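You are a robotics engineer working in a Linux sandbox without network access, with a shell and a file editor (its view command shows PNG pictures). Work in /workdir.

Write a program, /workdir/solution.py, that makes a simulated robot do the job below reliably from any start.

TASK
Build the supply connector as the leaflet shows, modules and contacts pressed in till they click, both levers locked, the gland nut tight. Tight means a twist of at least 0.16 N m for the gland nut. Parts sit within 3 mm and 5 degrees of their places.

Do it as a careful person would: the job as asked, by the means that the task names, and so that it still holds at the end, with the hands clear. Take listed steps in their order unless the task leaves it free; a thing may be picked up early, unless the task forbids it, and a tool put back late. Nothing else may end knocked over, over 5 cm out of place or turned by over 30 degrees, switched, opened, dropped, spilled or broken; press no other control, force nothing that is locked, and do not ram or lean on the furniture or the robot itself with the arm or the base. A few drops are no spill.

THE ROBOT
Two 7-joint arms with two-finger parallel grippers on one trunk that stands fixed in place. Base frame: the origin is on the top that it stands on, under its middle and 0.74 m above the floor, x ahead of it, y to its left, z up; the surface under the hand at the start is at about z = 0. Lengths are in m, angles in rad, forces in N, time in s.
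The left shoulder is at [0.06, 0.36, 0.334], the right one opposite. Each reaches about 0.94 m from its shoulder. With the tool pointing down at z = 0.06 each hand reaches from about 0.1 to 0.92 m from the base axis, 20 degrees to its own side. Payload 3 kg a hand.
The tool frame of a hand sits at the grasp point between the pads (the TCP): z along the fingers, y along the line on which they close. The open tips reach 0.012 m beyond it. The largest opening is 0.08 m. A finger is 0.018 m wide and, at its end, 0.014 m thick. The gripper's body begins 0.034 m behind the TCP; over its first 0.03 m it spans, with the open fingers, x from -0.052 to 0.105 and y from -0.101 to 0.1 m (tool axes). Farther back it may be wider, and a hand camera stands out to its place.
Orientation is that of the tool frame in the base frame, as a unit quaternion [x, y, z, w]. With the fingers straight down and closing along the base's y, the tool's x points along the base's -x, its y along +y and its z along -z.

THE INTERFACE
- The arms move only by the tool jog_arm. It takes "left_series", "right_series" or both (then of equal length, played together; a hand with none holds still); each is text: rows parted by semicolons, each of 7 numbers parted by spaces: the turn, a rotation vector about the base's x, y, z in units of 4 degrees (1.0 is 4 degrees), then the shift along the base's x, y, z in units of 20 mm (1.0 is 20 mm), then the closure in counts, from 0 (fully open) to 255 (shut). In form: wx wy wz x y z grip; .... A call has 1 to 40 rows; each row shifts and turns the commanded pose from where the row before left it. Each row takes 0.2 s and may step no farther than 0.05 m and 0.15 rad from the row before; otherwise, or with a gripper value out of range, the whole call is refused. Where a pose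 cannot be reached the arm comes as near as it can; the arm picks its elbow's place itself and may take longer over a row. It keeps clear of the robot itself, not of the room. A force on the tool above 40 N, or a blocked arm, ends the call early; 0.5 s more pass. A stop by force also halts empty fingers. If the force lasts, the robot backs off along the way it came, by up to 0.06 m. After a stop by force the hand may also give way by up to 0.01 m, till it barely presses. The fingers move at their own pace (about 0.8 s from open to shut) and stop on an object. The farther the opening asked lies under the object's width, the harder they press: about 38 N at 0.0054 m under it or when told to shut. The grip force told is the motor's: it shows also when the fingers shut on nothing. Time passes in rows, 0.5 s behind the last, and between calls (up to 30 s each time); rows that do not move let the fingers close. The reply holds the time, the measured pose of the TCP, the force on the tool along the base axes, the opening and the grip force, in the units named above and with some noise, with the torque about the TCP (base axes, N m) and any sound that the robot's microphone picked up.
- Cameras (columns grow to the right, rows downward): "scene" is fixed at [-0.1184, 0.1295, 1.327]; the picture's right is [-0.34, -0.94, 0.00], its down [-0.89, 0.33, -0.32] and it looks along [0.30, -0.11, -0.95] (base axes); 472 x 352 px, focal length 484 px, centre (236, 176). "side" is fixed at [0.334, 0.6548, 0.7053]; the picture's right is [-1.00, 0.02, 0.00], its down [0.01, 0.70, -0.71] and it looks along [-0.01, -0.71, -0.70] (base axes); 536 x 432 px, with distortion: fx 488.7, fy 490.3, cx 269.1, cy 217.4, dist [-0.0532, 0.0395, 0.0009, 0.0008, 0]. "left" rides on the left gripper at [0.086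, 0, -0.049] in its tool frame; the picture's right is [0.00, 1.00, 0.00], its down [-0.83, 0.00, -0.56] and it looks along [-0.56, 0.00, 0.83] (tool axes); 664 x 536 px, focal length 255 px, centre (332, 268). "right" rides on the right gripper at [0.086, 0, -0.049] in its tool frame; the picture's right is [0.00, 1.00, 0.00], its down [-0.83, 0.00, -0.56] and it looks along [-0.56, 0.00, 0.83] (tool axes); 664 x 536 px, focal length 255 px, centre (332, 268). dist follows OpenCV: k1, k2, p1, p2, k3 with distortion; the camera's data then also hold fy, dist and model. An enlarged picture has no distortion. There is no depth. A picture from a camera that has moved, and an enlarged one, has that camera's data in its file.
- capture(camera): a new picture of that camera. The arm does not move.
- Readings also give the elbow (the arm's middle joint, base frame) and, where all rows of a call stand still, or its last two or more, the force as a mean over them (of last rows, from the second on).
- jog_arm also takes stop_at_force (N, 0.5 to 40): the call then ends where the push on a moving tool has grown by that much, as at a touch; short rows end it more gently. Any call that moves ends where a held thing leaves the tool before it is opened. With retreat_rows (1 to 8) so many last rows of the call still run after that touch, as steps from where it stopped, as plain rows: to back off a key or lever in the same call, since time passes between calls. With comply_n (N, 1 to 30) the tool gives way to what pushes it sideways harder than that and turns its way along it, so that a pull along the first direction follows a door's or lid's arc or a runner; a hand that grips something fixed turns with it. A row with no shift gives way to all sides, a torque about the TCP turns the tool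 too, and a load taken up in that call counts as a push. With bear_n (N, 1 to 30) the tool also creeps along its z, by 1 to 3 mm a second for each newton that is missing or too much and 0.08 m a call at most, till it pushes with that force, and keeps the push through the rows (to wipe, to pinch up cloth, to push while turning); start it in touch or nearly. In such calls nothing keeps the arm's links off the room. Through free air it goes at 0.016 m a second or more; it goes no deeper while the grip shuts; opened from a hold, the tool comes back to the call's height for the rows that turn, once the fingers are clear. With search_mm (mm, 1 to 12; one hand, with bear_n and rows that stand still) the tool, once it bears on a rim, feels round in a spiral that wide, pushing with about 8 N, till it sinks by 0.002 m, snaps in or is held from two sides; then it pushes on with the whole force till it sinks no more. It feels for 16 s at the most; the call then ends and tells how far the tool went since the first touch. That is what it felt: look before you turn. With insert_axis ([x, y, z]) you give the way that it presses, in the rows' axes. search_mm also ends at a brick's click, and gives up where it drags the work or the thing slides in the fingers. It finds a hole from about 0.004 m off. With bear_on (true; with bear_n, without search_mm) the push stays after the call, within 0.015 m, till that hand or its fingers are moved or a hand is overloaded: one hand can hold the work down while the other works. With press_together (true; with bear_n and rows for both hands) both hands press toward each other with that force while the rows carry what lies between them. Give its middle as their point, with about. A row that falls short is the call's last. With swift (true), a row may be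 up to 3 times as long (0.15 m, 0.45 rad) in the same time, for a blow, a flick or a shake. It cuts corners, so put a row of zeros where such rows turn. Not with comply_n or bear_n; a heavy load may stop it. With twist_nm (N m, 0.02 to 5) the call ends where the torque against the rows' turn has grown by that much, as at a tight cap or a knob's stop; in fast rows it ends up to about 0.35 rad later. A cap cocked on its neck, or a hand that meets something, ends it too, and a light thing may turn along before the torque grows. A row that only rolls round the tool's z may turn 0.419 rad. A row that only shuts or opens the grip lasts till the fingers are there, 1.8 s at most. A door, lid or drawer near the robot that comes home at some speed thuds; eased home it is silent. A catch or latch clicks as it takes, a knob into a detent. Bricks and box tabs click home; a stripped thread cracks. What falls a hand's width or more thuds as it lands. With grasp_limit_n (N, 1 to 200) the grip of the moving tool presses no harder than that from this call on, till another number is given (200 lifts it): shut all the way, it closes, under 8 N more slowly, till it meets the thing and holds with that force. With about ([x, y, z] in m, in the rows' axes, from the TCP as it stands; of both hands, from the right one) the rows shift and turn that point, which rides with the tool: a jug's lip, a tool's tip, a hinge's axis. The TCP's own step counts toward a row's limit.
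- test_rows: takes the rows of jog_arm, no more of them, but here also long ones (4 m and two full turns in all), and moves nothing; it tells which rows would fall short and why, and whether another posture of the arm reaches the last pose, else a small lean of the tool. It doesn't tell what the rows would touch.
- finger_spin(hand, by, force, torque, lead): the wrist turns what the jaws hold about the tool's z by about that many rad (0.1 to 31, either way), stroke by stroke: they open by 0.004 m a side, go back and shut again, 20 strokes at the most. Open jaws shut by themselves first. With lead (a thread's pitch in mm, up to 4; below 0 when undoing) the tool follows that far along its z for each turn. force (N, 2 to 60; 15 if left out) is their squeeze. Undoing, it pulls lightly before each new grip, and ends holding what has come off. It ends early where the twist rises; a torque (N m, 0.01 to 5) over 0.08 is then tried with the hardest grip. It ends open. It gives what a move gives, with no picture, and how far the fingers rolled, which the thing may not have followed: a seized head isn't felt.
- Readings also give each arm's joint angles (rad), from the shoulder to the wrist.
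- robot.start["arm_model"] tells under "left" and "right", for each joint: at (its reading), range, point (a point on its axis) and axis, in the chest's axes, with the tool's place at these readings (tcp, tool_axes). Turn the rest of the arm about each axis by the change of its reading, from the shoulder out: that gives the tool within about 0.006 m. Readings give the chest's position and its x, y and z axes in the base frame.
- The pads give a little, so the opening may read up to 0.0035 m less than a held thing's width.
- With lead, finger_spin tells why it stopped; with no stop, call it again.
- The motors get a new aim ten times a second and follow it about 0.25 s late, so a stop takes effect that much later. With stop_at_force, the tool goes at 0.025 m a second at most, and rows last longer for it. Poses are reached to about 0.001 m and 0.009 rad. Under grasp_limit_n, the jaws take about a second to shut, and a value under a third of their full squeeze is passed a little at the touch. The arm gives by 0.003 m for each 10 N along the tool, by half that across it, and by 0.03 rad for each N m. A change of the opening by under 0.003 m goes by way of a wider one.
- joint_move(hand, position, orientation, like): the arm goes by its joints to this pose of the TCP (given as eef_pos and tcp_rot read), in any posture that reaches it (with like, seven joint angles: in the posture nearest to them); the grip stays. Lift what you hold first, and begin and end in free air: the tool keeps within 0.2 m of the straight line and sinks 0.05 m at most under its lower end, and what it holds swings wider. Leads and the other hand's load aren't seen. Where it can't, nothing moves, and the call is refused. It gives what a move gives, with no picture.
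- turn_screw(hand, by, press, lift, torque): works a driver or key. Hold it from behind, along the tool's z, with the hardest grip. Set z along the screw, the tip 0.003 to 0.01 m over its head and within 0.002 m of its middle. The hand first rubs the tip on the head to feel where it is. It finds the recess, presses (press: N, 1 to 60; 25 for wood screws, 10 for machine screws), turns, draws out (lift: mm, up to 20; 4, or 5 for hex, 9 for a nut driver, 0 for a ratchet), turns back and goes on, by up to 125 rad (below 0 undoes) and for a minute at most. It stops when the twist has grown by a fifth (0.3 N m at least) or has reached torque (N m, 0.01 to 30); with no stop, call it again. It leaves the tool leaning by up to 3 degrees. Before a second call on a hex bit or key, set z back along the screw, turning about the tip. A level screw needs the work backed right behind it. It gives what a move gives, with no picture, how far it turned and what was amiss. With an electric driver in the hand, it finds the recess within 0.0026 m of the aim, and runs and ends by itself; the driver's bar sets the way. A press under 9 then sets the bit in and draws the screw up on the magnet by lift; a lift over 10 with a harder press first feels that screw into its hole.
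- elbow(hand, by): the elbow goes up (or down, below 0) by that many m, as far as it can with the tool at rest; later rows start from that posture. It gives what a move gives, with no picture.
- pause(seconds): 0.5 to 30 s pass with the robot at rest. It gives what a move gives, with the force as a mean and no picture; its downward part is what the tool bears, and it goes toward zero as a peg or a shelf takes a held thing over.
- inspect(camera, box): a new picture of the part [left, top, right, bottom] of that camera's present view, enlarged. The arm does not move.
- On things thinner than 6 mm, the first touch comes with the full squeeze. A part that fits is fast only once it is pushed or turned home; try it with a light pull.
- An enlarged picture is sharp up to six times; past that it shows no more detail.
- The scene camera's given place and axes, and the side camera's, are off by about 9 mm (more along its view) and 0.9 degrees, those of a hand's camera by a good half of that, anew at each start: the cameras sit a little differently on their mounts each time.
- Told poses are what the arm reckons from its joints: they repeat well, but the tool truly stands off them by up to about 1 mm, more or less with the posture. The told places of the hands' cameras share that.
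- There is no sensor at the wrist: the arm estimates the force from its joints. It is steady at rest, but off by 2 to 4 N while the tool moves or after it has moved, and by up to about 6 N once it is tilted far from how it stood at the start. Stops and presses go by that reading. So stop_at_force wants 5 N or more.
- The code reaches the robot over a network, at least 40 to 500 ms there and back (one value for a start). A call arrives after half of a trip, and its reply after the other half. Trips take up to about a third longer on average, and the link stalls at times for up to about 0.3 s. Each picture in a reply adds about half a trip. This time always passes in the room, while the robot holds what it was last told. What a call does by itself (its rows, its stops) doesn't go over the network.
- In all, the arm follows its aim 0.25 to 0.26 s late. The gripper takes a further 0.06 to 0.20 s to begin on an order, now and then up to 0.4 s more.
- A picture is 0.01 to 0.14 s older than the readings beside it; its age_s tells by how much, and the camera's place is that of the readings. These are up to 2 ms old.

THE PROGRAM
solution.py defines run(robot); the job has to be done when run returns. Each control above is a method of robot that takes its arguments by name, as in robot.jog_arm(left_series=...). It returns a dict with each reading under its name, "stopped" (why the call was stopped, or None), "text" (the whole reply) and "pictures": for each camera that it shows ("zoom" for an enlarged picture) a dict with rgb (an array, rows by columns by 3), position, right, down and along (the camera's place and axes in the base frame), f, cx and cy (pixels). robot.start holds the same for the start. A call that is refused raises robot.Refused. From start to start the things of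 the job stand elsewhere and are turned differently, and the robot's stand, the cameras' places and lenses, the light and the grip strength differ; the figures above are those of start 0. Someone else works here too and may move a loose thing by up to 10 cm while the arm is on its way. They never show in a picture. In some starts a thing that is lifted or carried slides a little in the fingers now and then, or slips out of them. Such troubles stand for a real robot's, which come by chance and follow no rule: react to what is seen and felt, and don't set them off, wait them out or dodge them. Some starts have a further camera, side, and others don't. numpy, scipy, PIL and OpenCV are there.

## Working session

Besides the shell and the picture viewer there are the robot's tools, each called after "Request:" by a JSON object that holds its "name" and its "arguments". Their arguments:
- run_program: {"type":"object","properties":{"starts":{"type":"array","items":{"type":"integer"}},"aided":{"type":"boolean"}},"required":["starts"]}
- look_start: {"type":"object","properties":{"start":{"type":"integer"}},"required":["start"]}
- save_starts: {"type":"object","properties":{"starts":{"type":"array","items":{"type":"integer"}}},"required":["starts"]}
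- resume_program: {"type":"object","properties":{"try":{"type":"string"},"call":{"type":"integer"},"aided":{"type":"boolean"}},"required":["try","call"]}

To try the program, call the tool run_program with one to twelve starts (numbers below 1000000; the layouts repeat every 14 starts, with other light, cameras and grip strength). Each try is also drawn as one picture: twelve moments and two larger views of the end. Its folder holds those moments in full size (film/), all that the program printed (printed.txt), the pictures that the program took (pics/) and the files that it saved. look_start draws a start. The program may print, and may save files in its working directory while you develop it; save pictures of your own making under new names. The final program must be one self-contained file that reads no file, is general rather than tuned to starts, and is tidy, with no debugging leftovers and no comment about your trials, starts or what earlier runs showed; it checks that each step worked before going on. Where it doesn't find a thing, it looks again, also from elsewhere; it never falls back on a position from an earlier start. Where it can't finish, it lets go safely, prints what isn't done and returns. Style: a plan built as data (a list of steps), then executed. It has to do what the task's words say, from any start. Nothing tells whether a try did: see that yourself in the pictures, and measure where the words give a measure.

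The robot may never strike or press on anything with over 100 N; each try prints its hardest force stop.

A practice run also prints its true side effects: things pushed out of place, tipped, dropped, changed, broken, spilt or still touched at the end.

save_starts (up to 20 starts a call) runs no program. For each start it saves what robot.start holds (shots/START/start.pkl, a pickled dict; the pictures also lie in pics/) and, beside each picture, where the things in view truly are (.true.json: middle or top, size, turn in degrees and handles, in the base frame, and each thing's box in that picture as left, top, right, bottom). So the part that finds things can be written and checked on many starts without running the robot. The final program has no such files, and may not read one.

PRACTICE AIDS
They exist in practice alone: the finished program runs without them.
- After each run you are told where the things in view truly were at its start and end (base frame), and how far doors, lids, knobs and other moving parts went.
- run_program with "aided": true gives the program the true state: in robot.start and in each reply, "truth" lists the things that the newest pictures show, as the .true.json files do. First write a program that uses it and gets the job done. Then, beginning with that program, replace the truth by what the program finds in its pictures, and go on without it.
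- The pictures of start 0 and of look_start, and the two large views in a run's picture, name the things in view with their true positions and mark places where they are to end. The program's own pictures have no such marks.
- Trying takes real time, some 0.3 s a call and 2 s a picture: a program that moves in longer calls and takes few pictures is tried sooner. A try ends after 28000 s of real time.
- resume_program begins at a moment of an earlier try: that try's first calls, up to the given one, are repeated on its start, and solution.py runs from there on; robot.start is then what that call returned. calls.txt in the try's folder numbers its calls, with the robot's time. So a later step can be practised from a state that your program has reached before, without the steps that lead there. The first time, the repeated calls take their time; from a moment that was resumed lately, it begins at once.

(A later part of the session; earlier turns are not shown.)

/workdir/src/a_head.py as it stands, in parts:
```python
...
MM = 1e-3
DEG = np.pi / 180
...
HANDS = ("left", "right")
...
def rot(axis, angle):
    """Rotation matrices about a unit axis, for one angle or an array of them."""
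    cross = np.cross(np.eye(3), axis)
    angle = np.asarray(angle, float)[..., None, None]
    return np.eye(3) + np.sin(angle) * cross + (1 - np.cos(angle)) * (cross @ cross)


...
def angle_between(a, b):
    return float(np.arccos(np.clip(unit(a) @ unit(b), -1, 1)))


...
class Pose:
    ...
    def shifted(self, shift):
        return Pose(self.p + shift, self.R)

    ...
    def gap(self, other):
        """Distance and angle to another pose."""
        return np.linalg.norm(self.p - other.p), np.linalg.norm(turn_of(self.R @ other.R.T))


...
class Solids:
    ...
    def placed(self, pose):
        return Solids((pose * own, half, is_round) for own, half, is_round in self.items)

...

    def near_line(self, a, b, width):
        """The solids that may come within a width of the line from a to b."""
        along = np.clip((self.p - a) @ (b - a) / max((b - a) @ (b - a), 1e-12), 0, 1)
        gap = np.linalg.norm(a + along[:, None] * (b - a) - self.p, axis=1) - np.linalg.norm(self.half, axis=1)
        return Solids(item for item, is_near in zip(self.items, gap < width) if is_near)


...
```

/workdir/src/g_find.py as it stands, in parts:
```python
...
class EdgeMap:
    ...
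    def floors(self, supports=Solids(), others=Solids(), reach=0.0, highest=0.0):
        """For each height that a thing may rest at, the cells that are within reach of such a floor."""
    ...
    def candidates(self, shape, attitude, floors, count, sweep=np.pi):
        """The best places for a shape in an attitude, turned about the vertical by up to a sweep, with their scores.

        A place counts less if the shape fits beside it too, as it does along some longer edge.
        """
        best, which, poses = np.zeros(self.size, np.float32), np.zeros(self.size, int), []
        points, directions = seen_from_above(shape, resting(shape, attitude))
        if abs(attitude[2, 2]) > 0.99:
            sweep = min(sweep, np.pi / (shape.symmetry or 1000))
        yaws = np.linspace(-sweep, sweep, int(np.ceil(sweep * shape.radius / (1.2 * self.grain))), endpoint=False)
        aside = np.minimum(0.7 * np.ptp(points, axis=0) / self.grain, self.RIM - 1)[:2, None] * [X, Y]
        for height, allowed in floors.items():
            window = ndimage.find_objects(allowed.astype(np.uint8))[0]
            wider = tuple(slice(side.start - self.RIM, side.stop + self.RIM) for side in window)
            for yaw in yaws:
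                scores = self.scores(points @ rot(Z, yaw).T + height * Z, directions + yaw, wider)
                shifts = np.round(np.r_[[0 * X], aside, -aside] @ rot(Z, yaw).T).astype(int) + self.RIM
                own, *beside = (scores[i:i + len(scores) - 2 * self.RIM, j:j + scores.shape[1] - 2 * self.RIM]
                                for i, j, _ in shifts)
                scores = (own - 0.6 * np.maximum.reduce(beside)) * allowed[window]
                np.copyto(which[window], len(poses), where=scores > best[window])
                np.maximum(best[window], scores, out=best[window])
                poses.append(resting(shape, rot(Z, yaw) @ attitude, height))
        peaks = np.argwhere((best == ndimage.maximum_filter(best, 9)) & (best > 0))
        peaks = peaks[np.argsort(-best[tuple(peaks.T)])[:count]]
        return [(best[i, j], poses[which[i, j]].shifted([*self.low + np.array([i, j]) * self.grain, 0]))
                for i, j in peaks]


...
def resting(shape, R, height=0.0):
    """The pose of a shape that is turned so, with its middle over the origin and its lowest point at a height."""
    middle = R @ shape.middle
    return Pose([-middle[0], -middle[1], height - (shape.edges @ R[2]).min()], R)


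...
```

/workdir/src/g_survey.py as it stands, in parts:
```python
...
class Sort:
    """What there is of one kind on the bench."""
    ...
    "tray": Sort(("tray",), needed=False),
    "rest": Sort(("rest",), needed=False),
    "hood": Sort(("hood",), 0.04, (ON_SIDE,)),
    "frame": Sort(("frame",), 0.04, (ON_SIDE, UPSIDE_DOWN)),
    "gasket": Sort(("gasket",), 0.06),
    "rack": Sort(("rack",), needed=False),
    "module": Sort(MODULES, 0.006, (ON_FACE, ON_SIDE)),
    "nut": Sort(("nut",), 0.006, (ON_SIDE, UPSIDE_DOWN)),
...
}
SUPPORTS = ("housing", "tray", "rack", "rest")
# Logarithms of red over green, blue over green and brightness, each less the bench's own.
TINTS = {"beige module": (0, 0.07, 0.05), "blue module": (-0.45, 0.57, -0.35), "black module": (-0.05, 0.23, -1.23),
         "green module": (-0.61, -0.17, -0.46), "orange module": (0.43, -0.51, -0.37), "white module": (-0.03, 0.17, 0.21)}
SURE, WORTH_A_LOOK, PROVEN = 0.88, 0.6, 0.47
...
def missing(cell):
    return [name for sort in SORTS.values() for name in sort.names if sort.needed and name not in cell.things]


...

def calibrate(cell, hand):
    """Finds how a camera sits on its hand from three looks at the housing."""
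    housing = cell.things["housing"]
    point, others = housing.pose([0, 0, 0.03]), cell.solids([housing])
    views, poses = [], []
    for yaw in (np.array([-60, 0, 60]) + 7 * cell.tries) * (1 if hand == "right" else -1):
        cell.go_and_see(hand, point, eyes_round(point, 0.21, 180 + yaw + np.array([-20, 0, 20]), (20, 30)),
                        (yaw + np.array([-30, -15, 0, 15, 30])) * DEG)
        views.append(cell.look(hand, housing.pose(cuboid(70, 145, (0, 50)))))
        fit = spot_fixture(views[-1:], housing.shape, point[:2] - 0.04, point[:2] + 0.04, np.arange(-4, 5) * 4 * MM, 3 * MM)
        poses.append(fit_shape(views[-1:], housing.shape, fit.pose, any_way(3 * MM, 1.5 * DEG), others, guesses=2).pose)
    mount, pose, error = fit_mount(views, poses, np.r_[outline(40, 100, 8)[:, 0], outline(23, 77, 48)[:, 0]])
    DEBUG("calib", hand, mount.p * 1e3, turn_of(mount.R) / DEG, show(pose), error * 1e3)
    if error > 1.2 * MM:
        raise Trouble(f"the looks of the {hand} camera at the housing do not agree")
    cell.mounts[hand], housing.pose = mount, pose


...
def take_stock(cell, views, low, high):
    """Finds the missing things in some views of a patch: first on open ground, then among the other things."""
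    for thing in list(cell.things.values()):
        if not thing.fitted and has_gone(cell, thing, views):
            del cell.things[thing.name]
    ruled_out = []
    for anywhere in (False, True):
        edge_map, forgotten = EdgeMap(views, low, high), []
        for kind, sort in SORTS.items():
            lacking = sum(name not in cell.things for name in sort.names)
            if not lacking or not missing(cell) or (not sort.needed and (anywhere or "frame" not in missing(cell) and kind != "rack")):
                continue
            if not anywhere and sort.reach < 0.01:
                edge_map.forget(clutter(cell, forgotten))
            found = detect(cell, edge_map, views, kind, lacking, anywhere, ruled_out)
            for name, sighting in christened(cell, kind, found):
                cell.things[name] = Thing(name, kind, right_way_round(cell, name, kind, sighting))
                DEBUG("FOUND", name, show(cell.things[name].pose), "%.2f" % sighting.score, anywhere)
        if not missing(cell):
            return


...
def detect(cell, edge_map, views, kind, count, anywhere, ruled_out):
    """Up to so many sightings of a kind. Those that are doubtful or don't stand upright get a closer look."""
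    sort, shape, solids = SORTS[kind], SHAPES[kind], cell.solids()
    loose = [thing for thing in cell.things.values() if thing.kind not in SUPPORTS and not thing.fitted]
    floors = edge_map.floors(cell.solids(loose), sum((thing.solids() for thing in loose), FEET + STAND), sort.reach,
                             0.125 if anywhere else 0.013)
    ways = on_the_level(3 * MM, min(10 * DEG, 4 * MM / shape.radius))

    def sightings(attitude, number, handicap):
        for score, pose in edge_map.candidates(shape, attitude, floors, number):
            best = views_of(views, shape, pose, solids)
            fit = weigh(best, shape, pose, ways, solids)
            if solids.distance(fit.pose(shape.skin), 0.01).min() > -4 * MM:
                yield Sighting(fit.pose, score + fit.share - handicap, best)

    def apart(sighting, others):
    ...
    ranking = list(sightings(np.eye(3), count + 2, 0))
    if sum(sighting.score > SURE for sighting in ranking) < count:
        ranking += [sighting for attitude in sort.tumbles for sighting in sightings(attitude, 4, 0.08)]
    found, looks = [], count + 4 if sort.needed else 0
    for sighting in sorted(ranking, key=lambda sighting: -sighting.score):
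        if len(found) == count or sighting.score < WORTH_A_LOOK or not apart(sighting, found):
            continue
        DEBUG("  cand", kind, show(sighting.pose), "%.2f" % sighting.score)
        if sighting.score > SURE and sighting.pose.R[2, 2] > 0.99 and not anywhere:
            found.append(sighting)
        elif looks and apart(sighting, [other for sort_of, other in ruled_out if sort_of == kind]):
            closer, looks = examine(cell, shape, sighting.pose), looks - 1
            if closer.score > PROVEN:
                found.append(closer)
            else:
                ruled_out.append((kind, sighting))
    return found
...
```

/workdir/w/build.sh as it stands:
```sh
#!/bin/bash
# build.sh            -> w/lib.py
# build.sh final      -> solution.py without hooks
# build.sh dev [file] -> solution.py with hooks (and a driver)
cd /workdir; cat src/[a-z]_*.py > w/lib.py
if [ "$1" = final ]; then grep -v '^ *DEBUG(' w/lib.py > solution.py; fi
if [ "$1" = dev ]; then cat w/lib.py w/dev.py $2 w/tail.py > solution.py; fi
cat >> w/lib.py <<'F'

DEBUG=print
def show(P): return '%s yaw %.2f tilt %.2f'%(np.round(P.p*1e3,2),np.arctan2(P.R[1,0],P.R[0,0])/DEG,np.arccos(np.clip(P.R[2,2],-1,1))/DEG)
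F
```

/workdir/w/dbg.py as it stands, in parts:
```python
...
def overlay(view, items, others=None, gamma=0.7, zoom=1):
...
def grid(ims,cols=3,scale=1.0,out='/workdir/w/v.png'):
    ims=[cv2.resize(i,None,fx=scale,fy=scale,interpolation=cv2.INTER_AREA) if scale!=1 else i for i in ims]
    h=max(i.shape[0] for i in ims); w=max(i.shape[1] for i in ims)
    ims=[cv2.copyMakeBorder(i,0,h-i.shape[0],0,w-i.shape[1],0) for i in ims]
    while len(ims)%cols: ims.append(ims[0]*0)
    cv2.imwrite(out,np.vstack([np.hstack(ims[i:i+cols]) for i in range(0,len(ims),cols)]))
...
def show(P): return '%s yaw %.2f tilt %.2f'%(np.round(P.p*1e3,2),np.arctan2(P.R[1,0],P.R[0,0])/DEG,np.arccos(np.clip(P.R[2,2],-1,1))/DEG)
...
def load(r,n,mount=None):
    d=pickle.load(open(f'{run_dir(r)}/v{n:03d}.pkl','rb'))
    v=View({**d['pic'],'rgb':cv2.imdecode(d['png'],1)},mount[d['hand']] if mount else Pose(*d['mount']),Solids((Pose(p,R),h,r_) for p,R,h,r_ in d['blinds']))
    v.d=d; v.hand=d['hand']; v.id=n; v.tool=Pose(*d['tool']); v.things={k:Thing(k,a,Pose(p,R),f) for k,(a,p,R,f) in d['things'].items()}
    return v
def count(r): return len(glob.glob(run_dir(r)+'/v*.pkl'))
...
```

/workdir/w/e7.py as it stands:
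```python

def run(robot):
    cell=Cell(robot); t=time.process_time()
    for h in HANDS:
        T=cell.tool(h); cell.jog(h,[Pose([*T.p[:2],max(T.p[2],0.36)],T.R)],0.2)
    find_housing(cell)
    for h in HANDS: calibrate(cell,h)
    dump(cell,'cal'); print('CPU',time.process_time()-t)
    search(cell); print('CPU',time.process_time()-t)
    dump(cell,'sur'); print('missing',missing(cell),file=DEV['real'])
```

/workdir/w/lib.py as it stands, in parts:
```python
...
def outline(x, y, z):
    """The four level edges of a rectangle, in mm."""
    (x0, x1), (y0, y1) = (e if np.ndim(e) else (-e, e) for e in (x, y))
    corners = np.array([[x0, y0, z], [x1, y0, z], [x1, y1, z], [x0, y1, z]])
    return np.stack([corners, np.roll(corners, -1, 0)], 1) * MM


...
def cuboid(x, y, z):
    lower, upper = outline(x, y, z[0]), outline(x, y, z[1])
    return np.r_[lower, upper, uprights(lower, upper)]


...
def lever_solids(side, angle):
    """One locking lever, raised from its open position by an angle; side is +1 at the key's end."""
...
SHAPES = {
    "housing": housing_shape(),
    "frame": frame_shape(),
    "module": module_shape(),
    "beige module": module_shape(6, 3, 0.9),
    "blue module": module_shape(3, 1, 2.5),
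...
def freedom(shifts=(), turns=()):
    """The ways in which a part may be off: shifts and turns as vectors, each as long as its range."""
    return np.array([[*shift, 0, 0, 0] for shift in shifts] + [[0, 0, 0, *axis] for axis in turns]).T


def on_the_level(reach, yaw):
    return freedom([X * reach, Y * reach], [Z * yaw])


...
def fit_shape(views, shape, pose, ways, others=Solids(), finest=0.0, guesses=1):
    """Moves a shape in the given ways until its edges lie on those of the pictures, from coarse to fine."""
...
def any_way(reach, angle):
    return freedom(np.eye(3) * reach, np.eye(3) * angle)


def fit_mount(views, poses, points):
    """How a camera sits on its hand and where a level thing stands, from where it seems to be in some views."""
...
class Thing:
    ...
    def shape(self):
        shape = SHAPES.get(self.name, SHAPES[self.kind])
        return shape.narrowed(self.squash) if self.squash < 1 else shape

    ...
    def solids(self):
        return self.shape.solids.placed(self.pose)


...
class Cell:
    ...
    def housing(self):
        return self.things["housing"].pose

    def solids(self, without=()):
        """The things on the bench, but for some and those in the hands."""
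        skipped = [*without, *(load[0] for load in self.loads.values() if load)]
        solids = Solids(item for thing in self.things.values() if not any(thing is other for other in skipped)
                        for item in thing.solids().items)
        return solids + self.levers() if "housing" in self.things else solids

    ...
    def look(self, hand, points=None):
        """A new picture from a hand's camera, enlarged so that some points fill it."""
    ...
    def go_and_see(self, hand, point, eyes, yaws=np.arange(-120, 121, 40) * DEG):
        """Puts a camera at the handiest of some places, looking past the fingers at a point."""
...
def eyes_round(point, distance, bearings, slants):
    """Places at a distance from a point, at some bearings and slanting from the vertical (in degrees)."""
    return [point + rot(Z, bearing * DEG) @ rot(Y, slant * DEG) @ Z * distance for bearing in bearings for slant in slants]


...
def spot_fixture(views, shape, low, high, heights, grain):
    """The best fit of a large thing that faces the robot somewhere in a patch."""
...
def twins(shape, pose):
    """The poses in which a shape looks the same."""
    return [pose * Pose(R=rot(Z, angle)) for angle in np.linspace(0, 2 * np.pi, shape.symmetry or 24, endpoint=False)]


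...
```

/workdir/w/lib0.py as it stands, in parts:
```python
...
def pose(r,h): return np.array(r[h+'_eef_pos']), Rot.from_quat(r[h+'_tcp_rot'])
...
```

Request:
{"name": "run_program", "arguments": {"starts": [13]}}

```text
start 13: the program ran to its end; ended at 17 s after 13 calls; force stops 0; side effects: none; picture: runs/033_start13/film.png
truly, at the start (base frame, m): module frame middle [0.068, 0.154, 0.009], turned 47.0 degrees; red gasket middle [0.192, -0.285, 0.013], turned -67.0 degrees; connector hood middle [0.197, -0.497, 0.04], turned 163.0 degrees; blue gland plug middle [0.342, -0.303, 0.012], turned 66.0 degrees; beige signal module middle [0.113, 0.027, 0.018], turned -178.0 degrees; blue air module middle [0.387, 0.022, 0.018], turned 70.0 degrees; black power module middle [0.24, 0.456, 0.018], turned -177.0 degrees; green data module middle [0.346, 0.387, 0.018], turned -131.0 degrees; orange motor module middle [0.373, 0.112, 0.018], turned 173.0 degrees; white coax module middle [0.457, 0.096, 0.018], turned -56.0 degrees; power contact middle [0.374, -0.15, 0.023], turned -57.0 degrees; power contact middle [0.285, 0.107, 0.016], turned 138.0 degrees; gland nut middle [0.055, -0.122, 0.013], turned 11.0 degrees; connector leaflet middle [0.614, -0.106, 0.133], turned -92.0 degrees; contact rack middle [0.381, -0.115, 0.009], turned -106.0 degrees; module tray middle [0.265, 0.265, 0.006], turned -90.0 degrees
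truly, at the end (base frame, m): module frame middle [0.068, 0.154, 0.009], turned 47.0 degrees; red gasket middle [0.192, -0.285, 0.013], turned -67.0 degrees; connector hood middle [0.197, -0.497, 0.04], turned 163.0 degrees; blue gland plug middle [0.342, -0.303, 0.012], turned 66.0 degrees; beige signal module middle [0.113, 0.027, 0.018], turned -178.0 degrees; blue air module middle [0.387, 0.022, 0.018], turned 70.0 degrees; black power module middle [0.24, 0.456, 0.018], turned -177.0 degrees; green data module middle [0.346, 0.387, 0.018], turned -131.0 degrees; orange motor module middle [0.373, 0.112, 0.018], turned 173.0 degrees; white coax module middle [0.457, 0.096, 0.018], turned -56.0 degrees; power contact middle [0.374, -0.15, 0.023], turned -57.0 degrees; power contact middle [0.285, 0.107, 0.016], turned 138.0 degrees; gland nut middle [0.055, -0.122, 0.013], turned 11.0 degrees; right locking lever middle [0.255, -0.133, 0.027], turned to 48.0 degrees (shut 0.0, open 48.0); left locking lever middle [0.255, 0.073, 0.027], turned to 48.0 degrees (shut 0.0, open 48.0); contact rack middle [0.381, -0.115, 0.009], turned -106.0 degrees
truly, parts that move: left locking lever turns from 0 (shut) to 48 (open) degrees: 48 at the start, 48 to 48 on the way, 48 at the end; right locking lever turns from 0 (shut) to 48 (open) degrees: 48 at the start, 48 to 48 on the way, 48 at the end
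CRASH Trouble('the looks of the left camera at the housing do not agree')
```

```bash
cd /workdir; cut -c1-260 runs/033*/calls.log | head -40; cd w; cat > t27.py <<'E'
from dbg import *; import sys
r=sys.argv[1]; ims=[]; S=SHAPES['housing']
for n in map(int,sys.argv[2:]):
    v=load(r,n); H=v.things['housing'].pose; lev=lever_solids(1,0).placed(H)+lever_solids(-1,0).placed(H)
    f=spot_fixture([v],S,H.p[:2]-.04,H.p[:2]+.04,np.arange(-4,5)*4*MM,3*MM); print(show(f.pose),f.share)
    f=fit_shape([v],S,f.pose,any_way(3*MM,1.5*DEG),lev,guesses=2); print('   ',show(f.pose),f.share)
    ims.append(overlay(v,[(S,f.pose)],lev))
grid(ims,3,.8)
E
python t27.py 033 2 3 4
```

```text
1 t=1.0 jog_arm left {'left_series': 2} p [456.9 295.3 360.2] F [1.1, -0.3, -1.2] open 80.0 g 0.0  
2 t=2.0 jog_arm right {'right_series': 2} p [ 557.7 -149.6  360.7] F [0.1, 0.1, 0.0] open 80.0 g 0.1  
3 t=3.2 joint_move right {} p [ 611.4 -247.4  602.1] F [-1.1, -0.9, -0.6] open 80.0 g 0.1 q [0.155, -0.246, 0.04, 1.817, 0.009, 1.077, 0.19] drift 0.01 
4 t=5.2 joint_move right {} p [ 536.4 -359.   846.2] F [-4.1, -0.9, -1.6] open 80.0 g 0.1 q [0.007, -0.445, -0.002, 1.597, -0.005, 1.002, 0.005] drift 0.01 
5 t=6.9 joint_move left {} p [338.9 136.2 357.3] F [2.4, 1.1, 1.9] open 80.0 g 0.1 q [0.278, -0.569, 0.168, 2.555, 0.517, 1.323, 0.143] drift 0.01 
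6 t=6.9 capture left {} p [338.9 136.2 357.3] F [2.4, 1.1, 1.9] open 80.0 g 0.1  
     view 1
housing [262.44 -30.34  -0.46] yaw -0.65 tilt 0.00 0.5657270448385324
7 t=9.8 joint_move left {} p [337.8  75.3 262.3] F [0.8, -2.0, 2.7] open 80.0 g 0.0 q [0.403, -0.339, 0.361, 2.585, 0.241, 0.97, 1.014] drift 0.01 
8 t=11.8 joint_move left {} p [272.3 -15.3 183.9] F [0.2, -1.5, -0.7] open 80.0 g 0.0 q [0.524, -0.11, 0.559, 2.623, -0.028, 0.602, 1.88] drift 0.02 
9 t=11.8 inspect left {'box': [81, 0, 513, 349]} p [272.3 -15.3 183.9] F [0.2, -1.5, -0.7] open 80.0 g 0.0  
     view 2
10 t=13.9 joint_move left {} p [273.6 -14.1 183.2] F [-1.7, -0.8, 0.6] open 80.0 g 0.1 q [0.55, -0.124, 0.529, 2.655, -0.009, 0.541, 1.59] drift 0.02 
11 t=13.9 inspect left {'box': [107, 0, 553, 360]} p [273.6 -14.1 183.2] F [-1.7, -0.8, 0.6] open 80.0 g 0.1  
     view 3
12 t=17.1 joint_move left {} p [282.5 -32.2 182.9] F [0.9, -1.1, -0.4] open 80.0 g 0.1 q [0.634, -0.068, 0.428, 2.613, 0.086, 0.506, 0.449] drift 0.13 
13 t=17.1 inspect left {'box': [122, 0, 572, 363]} p [282.5 -32.2 182.9] F [0.9, -1.1, -0.4] open 80.0 g 0.1  
     view 4
calib left [-2.4096 -3.11   -6.8845] [0.3737 0.4763 0.4468] [254.48 -29.47   0.97] yaw -1.14 tilt 0.00 5.191627977816741
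Traceback (most recent call last):
  File "solution.py", line 1852, in run
    try: _run(robot); print('END',file=DEV['log'])
         ~~~~^^^^^^^
  File "solution.py", line 1842, in run
    for h in HANDS: calibrate(cell,h)
                    ~~~~~~~~~^^^^^^^^
  File "solution.py", line 1335, in calibrate
    raise Trouble(f"the looks of the {hand} camera at the housing do not agree")
<run_path>.Trouble: the looks of the left camera at the housing do not agree
[259.35 -23.11   1.56] yaw -0.97 tilt 0.00 0.6534918693326909
    [259.48 -23.13   1.62] yaw -0.94 tilt 0.31 0.6742547824420176
[263.02 -28.15  -9.26] yaw -0.96 tilt 0.00 0.5154361498832163
    [263.07 -27.05 -10.17] yaw -0.91 tilt 0.41 0.5183680426555711
[260.94 -33.61   1.51] yaw -0.81 tilt 0.00 0.6893304609029928
    [260.99 -33.68   1.77] yaw -0.84 tilt 0.28 0.713396898910929
```

View /workdir/w/v.png

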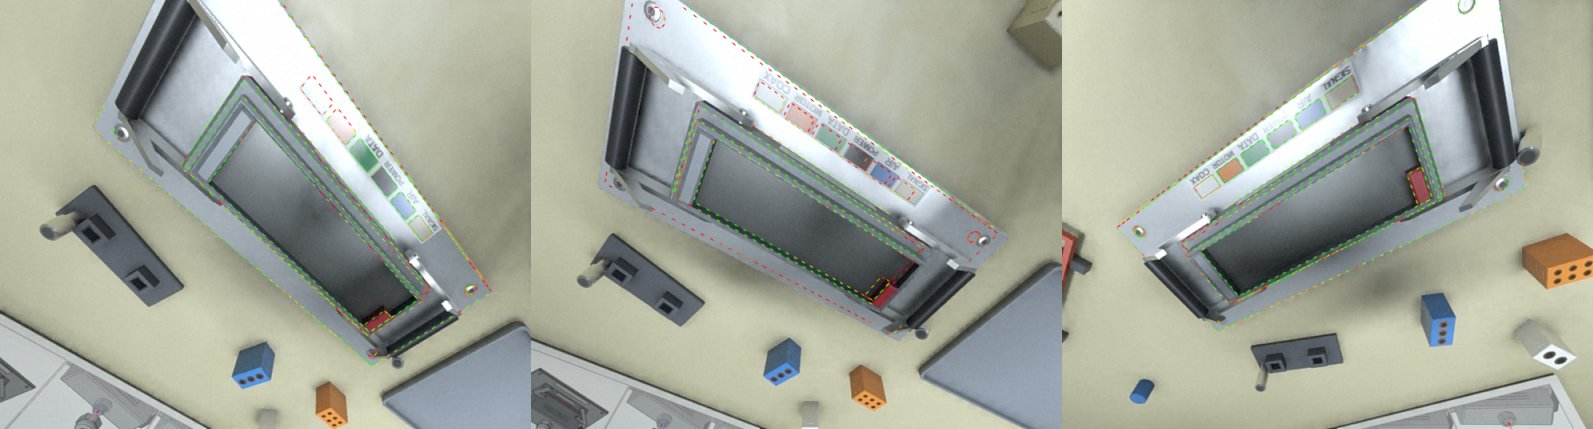

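```bash
cd /workdir && python - <<'E'
s=open('src/g_survey.py').read()
s=s.replace('''        fit = spot_fixture(views[-1:], housing.shape, point[:2] - 0.04, point[:2] + 0.04, np.arange(-4, 5) * 4 * MM, 3 * MM)
        poses.append(fit_shape(views[-1:], housing.shape, fit.pose, any_way(3 * MM, 1.5 * DEG), others, guesses=2).pose)
''','''        poses.append(housing_in(views[-1], housing, others))
''')
s=s.replace('''def calibrate(cell, hand):''','''def housing_in(view, housing, others):
    """Where the housing seems to be in a close view from a camera that is not yet calibrated."""
    middle, ways = housing.pose.p[:2], freedom(np.eye(3) * 7 * MM, [Z * 2 * DEG])
    fits = [spot_fixture([view], housing.shape, middle - 0.04, middle + 0.04, height + np.array([-3, 0, 3]) * MM, 3 * MM)
            for height in np.array([-15, -6, 3, 12]) * MM]
    fits = [fit_shape([view], housing.shape, fit.pose, ways, others, 2 * MM, 2) for fit in fits]
    fits = [fit_shape([view], housing.shape, fit.pose, any_way(3 * MM, 1.5 * DEG), others) for fit in fits]
    return max(fits, key=lambda fit: fit.share).pose


def calibrate(cell, hand):''')
open('src/g_survey.py','w').write(s)
E
./w/build.sh dev w/e7.py; cd w; cat > t27.py <<'E'
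from dbg import *; import time
pts=np.r_[outline(40, 100, 8)[:, 0], outline(23, 77, 48)[:, 0]]
for r in ['033']+['017_start%d'%k for k in (28,30,31,32,33,34,35,36,37,38,39,41)]:
    vs=[load(r,i,{h:Pose() for h in HANDS}) for i in range(2,count(r)+1)]; vs=[v for v in vs if v.pose.p[2]<.28]; o=r
    for h in HANDS:
        vv=[v for v in vs if v.hand==h][:3]; t=time.time()
        if len(vv)<3: continue
        H=vv[0].things['housing']; H.pose=H.pose.shifted([.01,-.008,0]); lev=lever_solids(1,0).placed(H.pose)+lever_solids(-1,0).placed(H.pose)
        m,P,e=fit_mount(vv,[housing_in(v,H,lev) for v in vv],pts); o+=' | %s err %.2f %.1fs'%(show(P)[:-10],e*1e3,time.time()-t)
    print(o)
E
python t27.py
```

```text
033 | [253.51 -29.4    0.28] yaw -0.94 err 0.30 4.2s
017_start28 | [255.28  20.33   0.41] yaw 0.35 err 0.23 4.3s | [255.17  20.11  -0.02] yaw 0.10 err 0.29 4.7s
017_start30 | [255.28 -79.79   0.66] yaw 0.28 err 0.35 4.8s | [254.49 -80.     0.24] yaw -0.32 err 0.28 4.3s
017_start31 | [ 255.38 -180.44    0.79] yaw 0.26 err 0.44 3.6s | [ 254.46 -180.28   -0.46] yaw 0.02 err 0.20 3.9s
017_start32 | [ 254.86 -181.1    -0.2 ] yaw 0.45 err 0.42 4.1s | [ 254.71 -180.23    0.52] yaw 0.12 err 0.38 3.9s
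017_start33 | [ 254.36 -179.7    -0.33] yaw -0.31 err 0.25 4.0s | [ 254.8  -179.82   -0.13] yaw 0.21 err 0.17 4.1s
017_start34 | [ 254.49 -179.65    0.25] yaw -0.48 err 0.22 3.4s | [ 253.92 -179.24    0.96] yaw 0.31 err 0.29 3.4s
017_start35 | [255.45 -79.88   0.45] yaw -0.07 err 0.19 3.7s | [255.88 -79.89   0.28] yaw -0.14 err 0.46 4.1s
017_start36 | [254.68 -29.13  -0.22] yaw 0.31 err 0.24 4.3s | [254.82 -29.81  -0.15] yaw 0.40 err 0.18 4.4s
017_start37 | [254.32 -30.08  -0.23] yaw -0.15 err 0.24 4.5s | [254.68 -29.93   0.46] yaw -0.47 err 0.31 4.4s
017_start38 | [254.7   20.23   0.07] yaw 0.06 err 0.34 4.5s | [255.39  19.91   0.11] yaw -0.18 err 0.22 4.2s
017_start39 | [255.61 -79.34  -0.83] yaw 0.06 err 0.45 4.2s | [255.39 -79.88  -0.23] yaw -0.21 err 0.20 4.2s
017_start41 | [255.39 -30.34  -0.2 ] yaw -0.07 err 0.31 3.6s | [255.23 -29.72   0.48] yaw -0.04 err 0.20 3.8s
```

```bash
cd /workdir && python - <<'E'
s=open('src/g_survey.py').read()
a=s.index('def calibrate(cell, hand):'); b=s.index('    mount, pose, error = fit_mount')
s=s[:a]+'''def calibrate(cell, hand):
    """Finds how a camera sits on its hand from four looks at the housing."""
    housing, side = cell.things["housing"], 1 if hand == "right" else -1
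    others, views, poses = cell.solids([housing]), [], []
    for yaw, y in ((-60, -0.06), (-50, 0.06), (50, 0.06), (60, -0.06)):
        yaw, point = side * (yaw + 7 * cell.tries), housing.pose([0, side * y, 0.03])
        cell.go_and_see(hand, point, eyes_round(point, 0.21, 180 + yaw + np.array([-20, 0, 20]), (20, 30)),
                        (yaw + np.array([-20, 0, 20])) * DEG)
        views.append(cell.look(hand, housing.pose(cuboid(70, 145, (0, 50)))))
        poses.append(housing_in(views[-1], housing, others))
'''+s[b:]
open('src/g_survey.py','w').write(s)
E
./w/build.sh dev w/e7.py
```

```text
(no output)
```

Request:
{"name": "run_program", "arguments": {"starts": [13]}}

```text
start 13: the program ran to its end; ended at 167 s after 105 calls; force stops 0; side effects: none; picture: runs/034_start13/film.png
truly, at the start (base frame, m): module frame middle [0.068, 0.154, 0.009], turned 47.0 degrees; red gasket middle [0.192, -0.285, 0.013], turned -67.0 degrees; connector hood middle [0.197, -0.497, 0.04], turned 163.0 degrees; blue gland plug middle [0.342, -0.303, 0.012], turned 66.0 degrees; beige signal module middle [0.113, 0.027, 0.018], turned -178.0 degrees; blue air module middle [0.387, 0.022, 0.018], turned 70.0 degrees; black power module middle [0.24, 0.456, 0.018], turned -177.0 degrees; green data module middle [0.346, 0.387, 0.018], turned -131.0 degrees; orange motor module middle [0.373, 0.112, 0.018], turned 173.0 degrees; white coax module middle [0.457, 0.096, 0.018], turned -56.0 degrees; power contact middle [0.374, -0.15, 0.023], turned -57.0 degrees; power contact middle [0.285, 0.107, 0.016], turned 138.0 degrees; gland nut middle [0.055, -0.122, 0.013], turned 11.0 degrees; connector leaflet middle [0.614, -0.106,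 0.133], turned -92.0 degrees; contact rack middle [0.381, -0.115, 0.009], turned -106.0 degrees; module tray middle [0.265, 0.265, 0.006], turned -90.0 degrees
truly, at the end (base frame, m): module frame middle [0.068, 0.154, 0.009], turned 47.0 degrees; red gasket middle [0.192, -0.285, 0.013], turned -67.0 degrees; connector hood middle [0.197, -0.497, 0.04], turned 163.0 degrees; blue gland plug middle [0.342, -0.303, 0.012], turned 66.0 degrees; beige signal module middle [0.113, 0.027, 0.018], turned -178.0 degrees; blue air module middle [0.387, 0.022, 0.018], turned 70.0 degrees; black power module middle [0.24, 0.456, 0.018], turned -177.0 degrees; green data module middle [0.346, 0.387, 0.018], turned -131.0 degrees; orange motor module middle [0.373, 0.112, 0.018], turned 173.0 degrees; white coax module middle [0.457, 0.096, 0.018], turned -56.0 degrees; power contact middle [0.374, -0.15, 0.023], turned -57.0 degrees; power contact middle [0.285, 0.107, 0.016], turned 138.0 degrees; gland nut middle [0.055, -0.122, 0.013], turned 11.0 degrees; left locking lever middle [0.255, 0.073, 0.027], turned to 48.0 degrees (shut 0.0, open 48.0); contact rack middle [0.381, -0.115, 0.009], turned -106.0 degrees; right locking lever middle [0.255, -0.133, 0.027], turned to 48.0 degrees (shut 0.0, open 48.0)
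truly, parts that move: left locking lever turns from 0 (shut) to 48 (open) degrees: 48 at the start, 48 to 48 on the way, 48 at the end; right locking lever turns from 0 (shut) to 48 (open) degrees: 48 at the start, 48 to 48 on the way, 48 at the end
missing []
```

```bash
cd /workdir; grep -v '^[0-9]\|^     view' runs/034*/calls.log | cut -c1-200
```

```text
housing [262.68 -30.66  -0.07] yaw -0.67 tilt 0.00 0.5591203774822951
calib left [-1.4133 -6.2658 -3.4582] [ 0.352   0.6047 -0.6271] [253.7  -29.33   0.33] yaw -0.05 tilt 0.00 0.36631476697363563
calib right [ 7.3593  0.2991 -5.9373] [-0.0752 -0.4006 -0.4023] [254.1  -29.51  -0.05] yaw -0.08 tilt 0.00 0.4287465461671457
STATE cal call 27
CPU 12.182025708000001
leaflet [ 521.3  -102.99    0.  ] yaw -1.84 tilt 0.00 0.4720252858835399
  cand tray [264.45 265.93   0.  ] yaw -0.05 tilt 0.00 1.15
FOUND tray [264.45 265.93   0.  ] yaw -0.05 tilt 0.00 1.15 False
  cand rest [ 190.89 -284.56    0.  ] yaw 22.54 tilt 0.00 0.80
  cand rest [ 203.53 -279.28    0.  ] yaw 22.64 tilt 0.00 0.69
  cand hood [ 195.79 -496.92    0.  ] yaw 72.69 tilt 0.00 1.24
FOUND hood [ 195.79 -496.92    0.  ] yaw 72.69 tilt 0.00 1.24 False
  cand frame [ 70.31 157.86   0.  ] yaw 137.17 tilt 0.00 1.16
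  round frame [1.02 0.19 0.16 0.51] [ 0.5   0.02 -0.01  0.03]
FOUND frame [ 70.32 157.88   0.  ] yaw 137.18 tilt 0.00 1.16 False
  cand gasket [ 191.42 -286.06    0.  ] yaw 22.49 tilt 0.00 0.80
    examined 3 level [ 190.53 -284.31    3.7 ] yaw 22.48 tilt 180.00 0.47 askew [ 188.73 -285.14    4.33] yaw 22.41 tilt 5.80 0.59 518
FOUND gasket [ 188.73 -285.14    4.33] yaw 22.41 tilt 5.80 0.59 False
  cand rack [ 380.47 -115.27    0.  ] yaw -16.40 tilt 0.00 1.21
FOUND rack [ 380.47 -115.27    0.  ] yaw -16.40 tilt 0.00 1.21 False
  cand module [112.14  27.85  -0.7 ] yaw -88.55 tilt 0.00 1.36
  cand module [345.42 387.73  -0.7 ] yaw -40.36 tilt 0.00 1.30
  cand module [373.   112.73  -0.7 ] yaw -96.58 tilt 0.00 1.30
  cand module [386.96  21.96  -0.7 ] yaw -19.41 tilt 0.00 1.28
  cand module [238.96 456.95  -0.7 ] yaw -86.58 tilt 0.00 1.22
  cand module [456.73  95.96  -0.7 ] yaw 34.43 tilt 0.00 1.14
  tint [ 0.01  0.04 -0.09] [-0.32  0.33  0.13  0.29  0.32 -0.2 ]
  tint [-0.33 -0.12 -0.33] [ 0.02  0.31  0.19 -0.11  0.46  0.08]
  tint [ 0.35 -0.41 -0.28] [ 0.18  0.83  0.43  0.56 -0.3   0.29]
  tint [-0.57  0.57 -0.41] [ 0.39 -0.27  0.33  0.35  1.08  0.32]
  tint [-0.06  0.13 -0.97] [ 0.02  0.24 -0.23  0.27  0.44  0.08]
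  tint [-0.05  0.15  0.18] [-0.26  0.25  0.18  0.33  0.48 -0.34]
  round beige module [0.55 0.28] [0 0]
FOUND beige module [112.1   27.84  -0.7 ] yaw -88.54 tilt 0.00 1.36 False
  round green module [0.56 0.29] [0 0]
FOUND green module [345.45 387.75  -0.7 ] yaw -40.27 tilt 0.00 1.30 False
  round orange module [0.61 0.36] [0 0]
FOUND orange module [373.02 112.69  -0.7 ] yaw -96.60 tilt 0.00 1.30 False
  round blue module [0.54 0.34] [0 0]
FOUND blue module [386.99  21.97  -0.7 ] yaw -19.39 tilt 0.00 1.28 False
  round black module [0.51 0.31] [0 0]
FOUND black module [238.83 456.83  -0.7 ] yaw -86.34 tilt 0.00 1.22 False
  round white module [0.49 0.32] [0 0]
FOUND white module [456.73  96.    -0.7 ] yaw 34.45 tilt 0.00 1.14 False
  cand nut [  54.15 -121.97    0.  ] yaw 11.13 tilt 0.00 1.39
FOUND nut [  54.15 -121.97    0.  ] yaw 11.13 tilt 0.00 1.39 False
  cand plug [ 341.29 -303.37   -1.2 ] yaw -1.98 tilt 0.00 1.28
FOUND plug [ 341.29 -303.37   -1.2 ] yaw -1.98 tilt 0.00 1.28 False
  cand contact [ 373.59 -149.9     3.7 ] yaw -0.18 tilt 0.00 0.88
    examined 3 level [ 373.37 -148.92    6.03] yaw -0.31 tilt 0.00 0.57 askew [ 373.3  -148.88    6.05] yaw -2.07 tilt 0.16 0.57 145
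  cand contact [283.48 114.94   1.64] yaw 5.15 tilt 30.00 0.74
    examined 3 level [283.36 115.28   1.6 ] yaw 4.77 tilt 30.00 0.54 askew [283.38 115.38   1.6 ] yaw -8.33 tilt 30.18 0.55 157
FOUND first contact [ 373.37 -148.92    6.03] yaw -0.31 tilt 0.00 0.57 False
FOUND second contact [283.36 115.28   1.6 ] yaw 4.77 tilt 30.00 0.54 False
CPU 61.531782410999995
STATE sur call 105
END
```

```bash
cd /workdir && python - <<'E'
s=open('src/a_head.py').read()
s=s.replace('''    def near_line(self, a, b, width):''','''    def lowest(self):
        slant = np.abs(self.R[:, 2])
        across = np.where(self.round, self.half[:, 0] * np.hypot(slant[:, 0], slant[:, 1]), (slant * self.half)[:, :2].sum(1))
        return (self.p[:, 2] - across - slant[:, 2] * self.half[:, 2]).min()

    def near_line(self, a, b, width):''')
open('src/a_head.py','w').write(s)
s=open('src/g_find.py').read()
s=s.replace("height - (shape.edges @ R[2]).min()], R)","height - shape.solids.placed(Pose(R=R)).lowest()], R)")
s=s.replace('''            for yaw in yaws:
                scores = self.scores''','''            start = resting(shape, attitude, height)
            for yaw in yaws:
                scores = self.scores''').replace("poses.append(resting(shape, rot(Z, yaw) @ attitude, height))","poses.append(Pose(R=rot(Z, yaw)) * start)")
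open('src/g_find.py','w').write(s)
s=open('src/g_survey.py').read()
s=s.replace('''    "rest": Sort(("rest",), needed=False),
''','').replace('''    "gasket": Sort(("gasket",), 0.06),
''','''    "gasket": Sort(("gasket",), 0.06),
    "rest": Sort(("rest",), 0.02, needed=False),
''')
s=s.replace('''    ways = on_the_level(3 * MM, min(10 * DEG, 4 * MM / shape.radius))
''','''    if kind == "gasket" and 0 in floors:
        floors[REST_HEIGHT] = floors[0]
    ways = on_the_level(3 * MM, min(10 * DEG, 4 * MM / shape.radius))
''').replace('''SUPPORTS = ("housing", "tray", "rack", "rest")
''','''SUPPORTS = ("housing", "tray", "rack", "rest")
REST_HEIGHT = 10 * MM
''')
s=s.replace('''0.125 if anywhere else 0.013)''','''0.125 if anywhere else 0.013 * sort.needed)''')
s=s.replace('''            if not lacking or not missing(cell) or (not sort.needed and (anywhere or "frame" not in missing(cell) and kind != "rack")):
                continue
''','''            if not lacking or not missing(cell) or (anywhere and not sort.needed):
                continue
''')
s=s.replace('''        if sighting.score > SURE and sighting.pose.R[2, 2] > 0.99 and not anywhere:''','''        if sighting.score > (SURE if sort.needed else 0.78) and sighting.pose.R[2, 2] > 0.99 and not anywhere:''')
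open('src/g_survey.py','w').write(s)
E
./w/build.sh dev w/e7.py; cat > w/cmp.py <<'E'
from dbg import *; import sys,re
LAY=pickle.load(open('layouts.pkl','rb'))
for r in sorted(glob.glob('/workdir/runs/%s_*'%sys.argv[1]),key=lambda r:int(r.split('start')[-1])%14):
    k=int(r.split('start')[-1])%14
    try: d=pickle.load(open(r+'/ssur.pkl','rb'))[0]
    except Exception as e: print(k,r,'no state'); continue
    T={n:Thing(n,t[1]['kind'],Pose(*t[1]['pose'][1:])) for n,t in d['things'].items()}; o=[]; used=set()
    for n,(a,p,R) in LAY[k].items():
        x=Thing(n,a,Pose(p,R)); c=[t for t in T.values() if (t.name==n or a=='contact'==t.kind)]
        if not c: o.append('NO '+n); continue
        t=min(c,key=lambda t:np.linalg.norm(t.middle-x.middle)); used.add(t.name); e=(t.middle-x.middle)*1e3
        ang=min(tw.gap(x.pose)[1] for tw in twins(t.shape,t.pose))/DEG if t.shape.symmetry else angle_between(t.pose.R[:,2],R[:,2])/DEG
        if np.abs(e).max()>(2.2 if a!='leaflet' else 6) or ang>3: o.append('%s %s %.0f'%(n,e.round(1),ang))
    log=open(r+'/calls.log').read()
    print(k,r[-10:],'exam',log.count('examined'),'views',count(r),o,[n for n in T if n not in used])
E
```

```text
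(no output)
```

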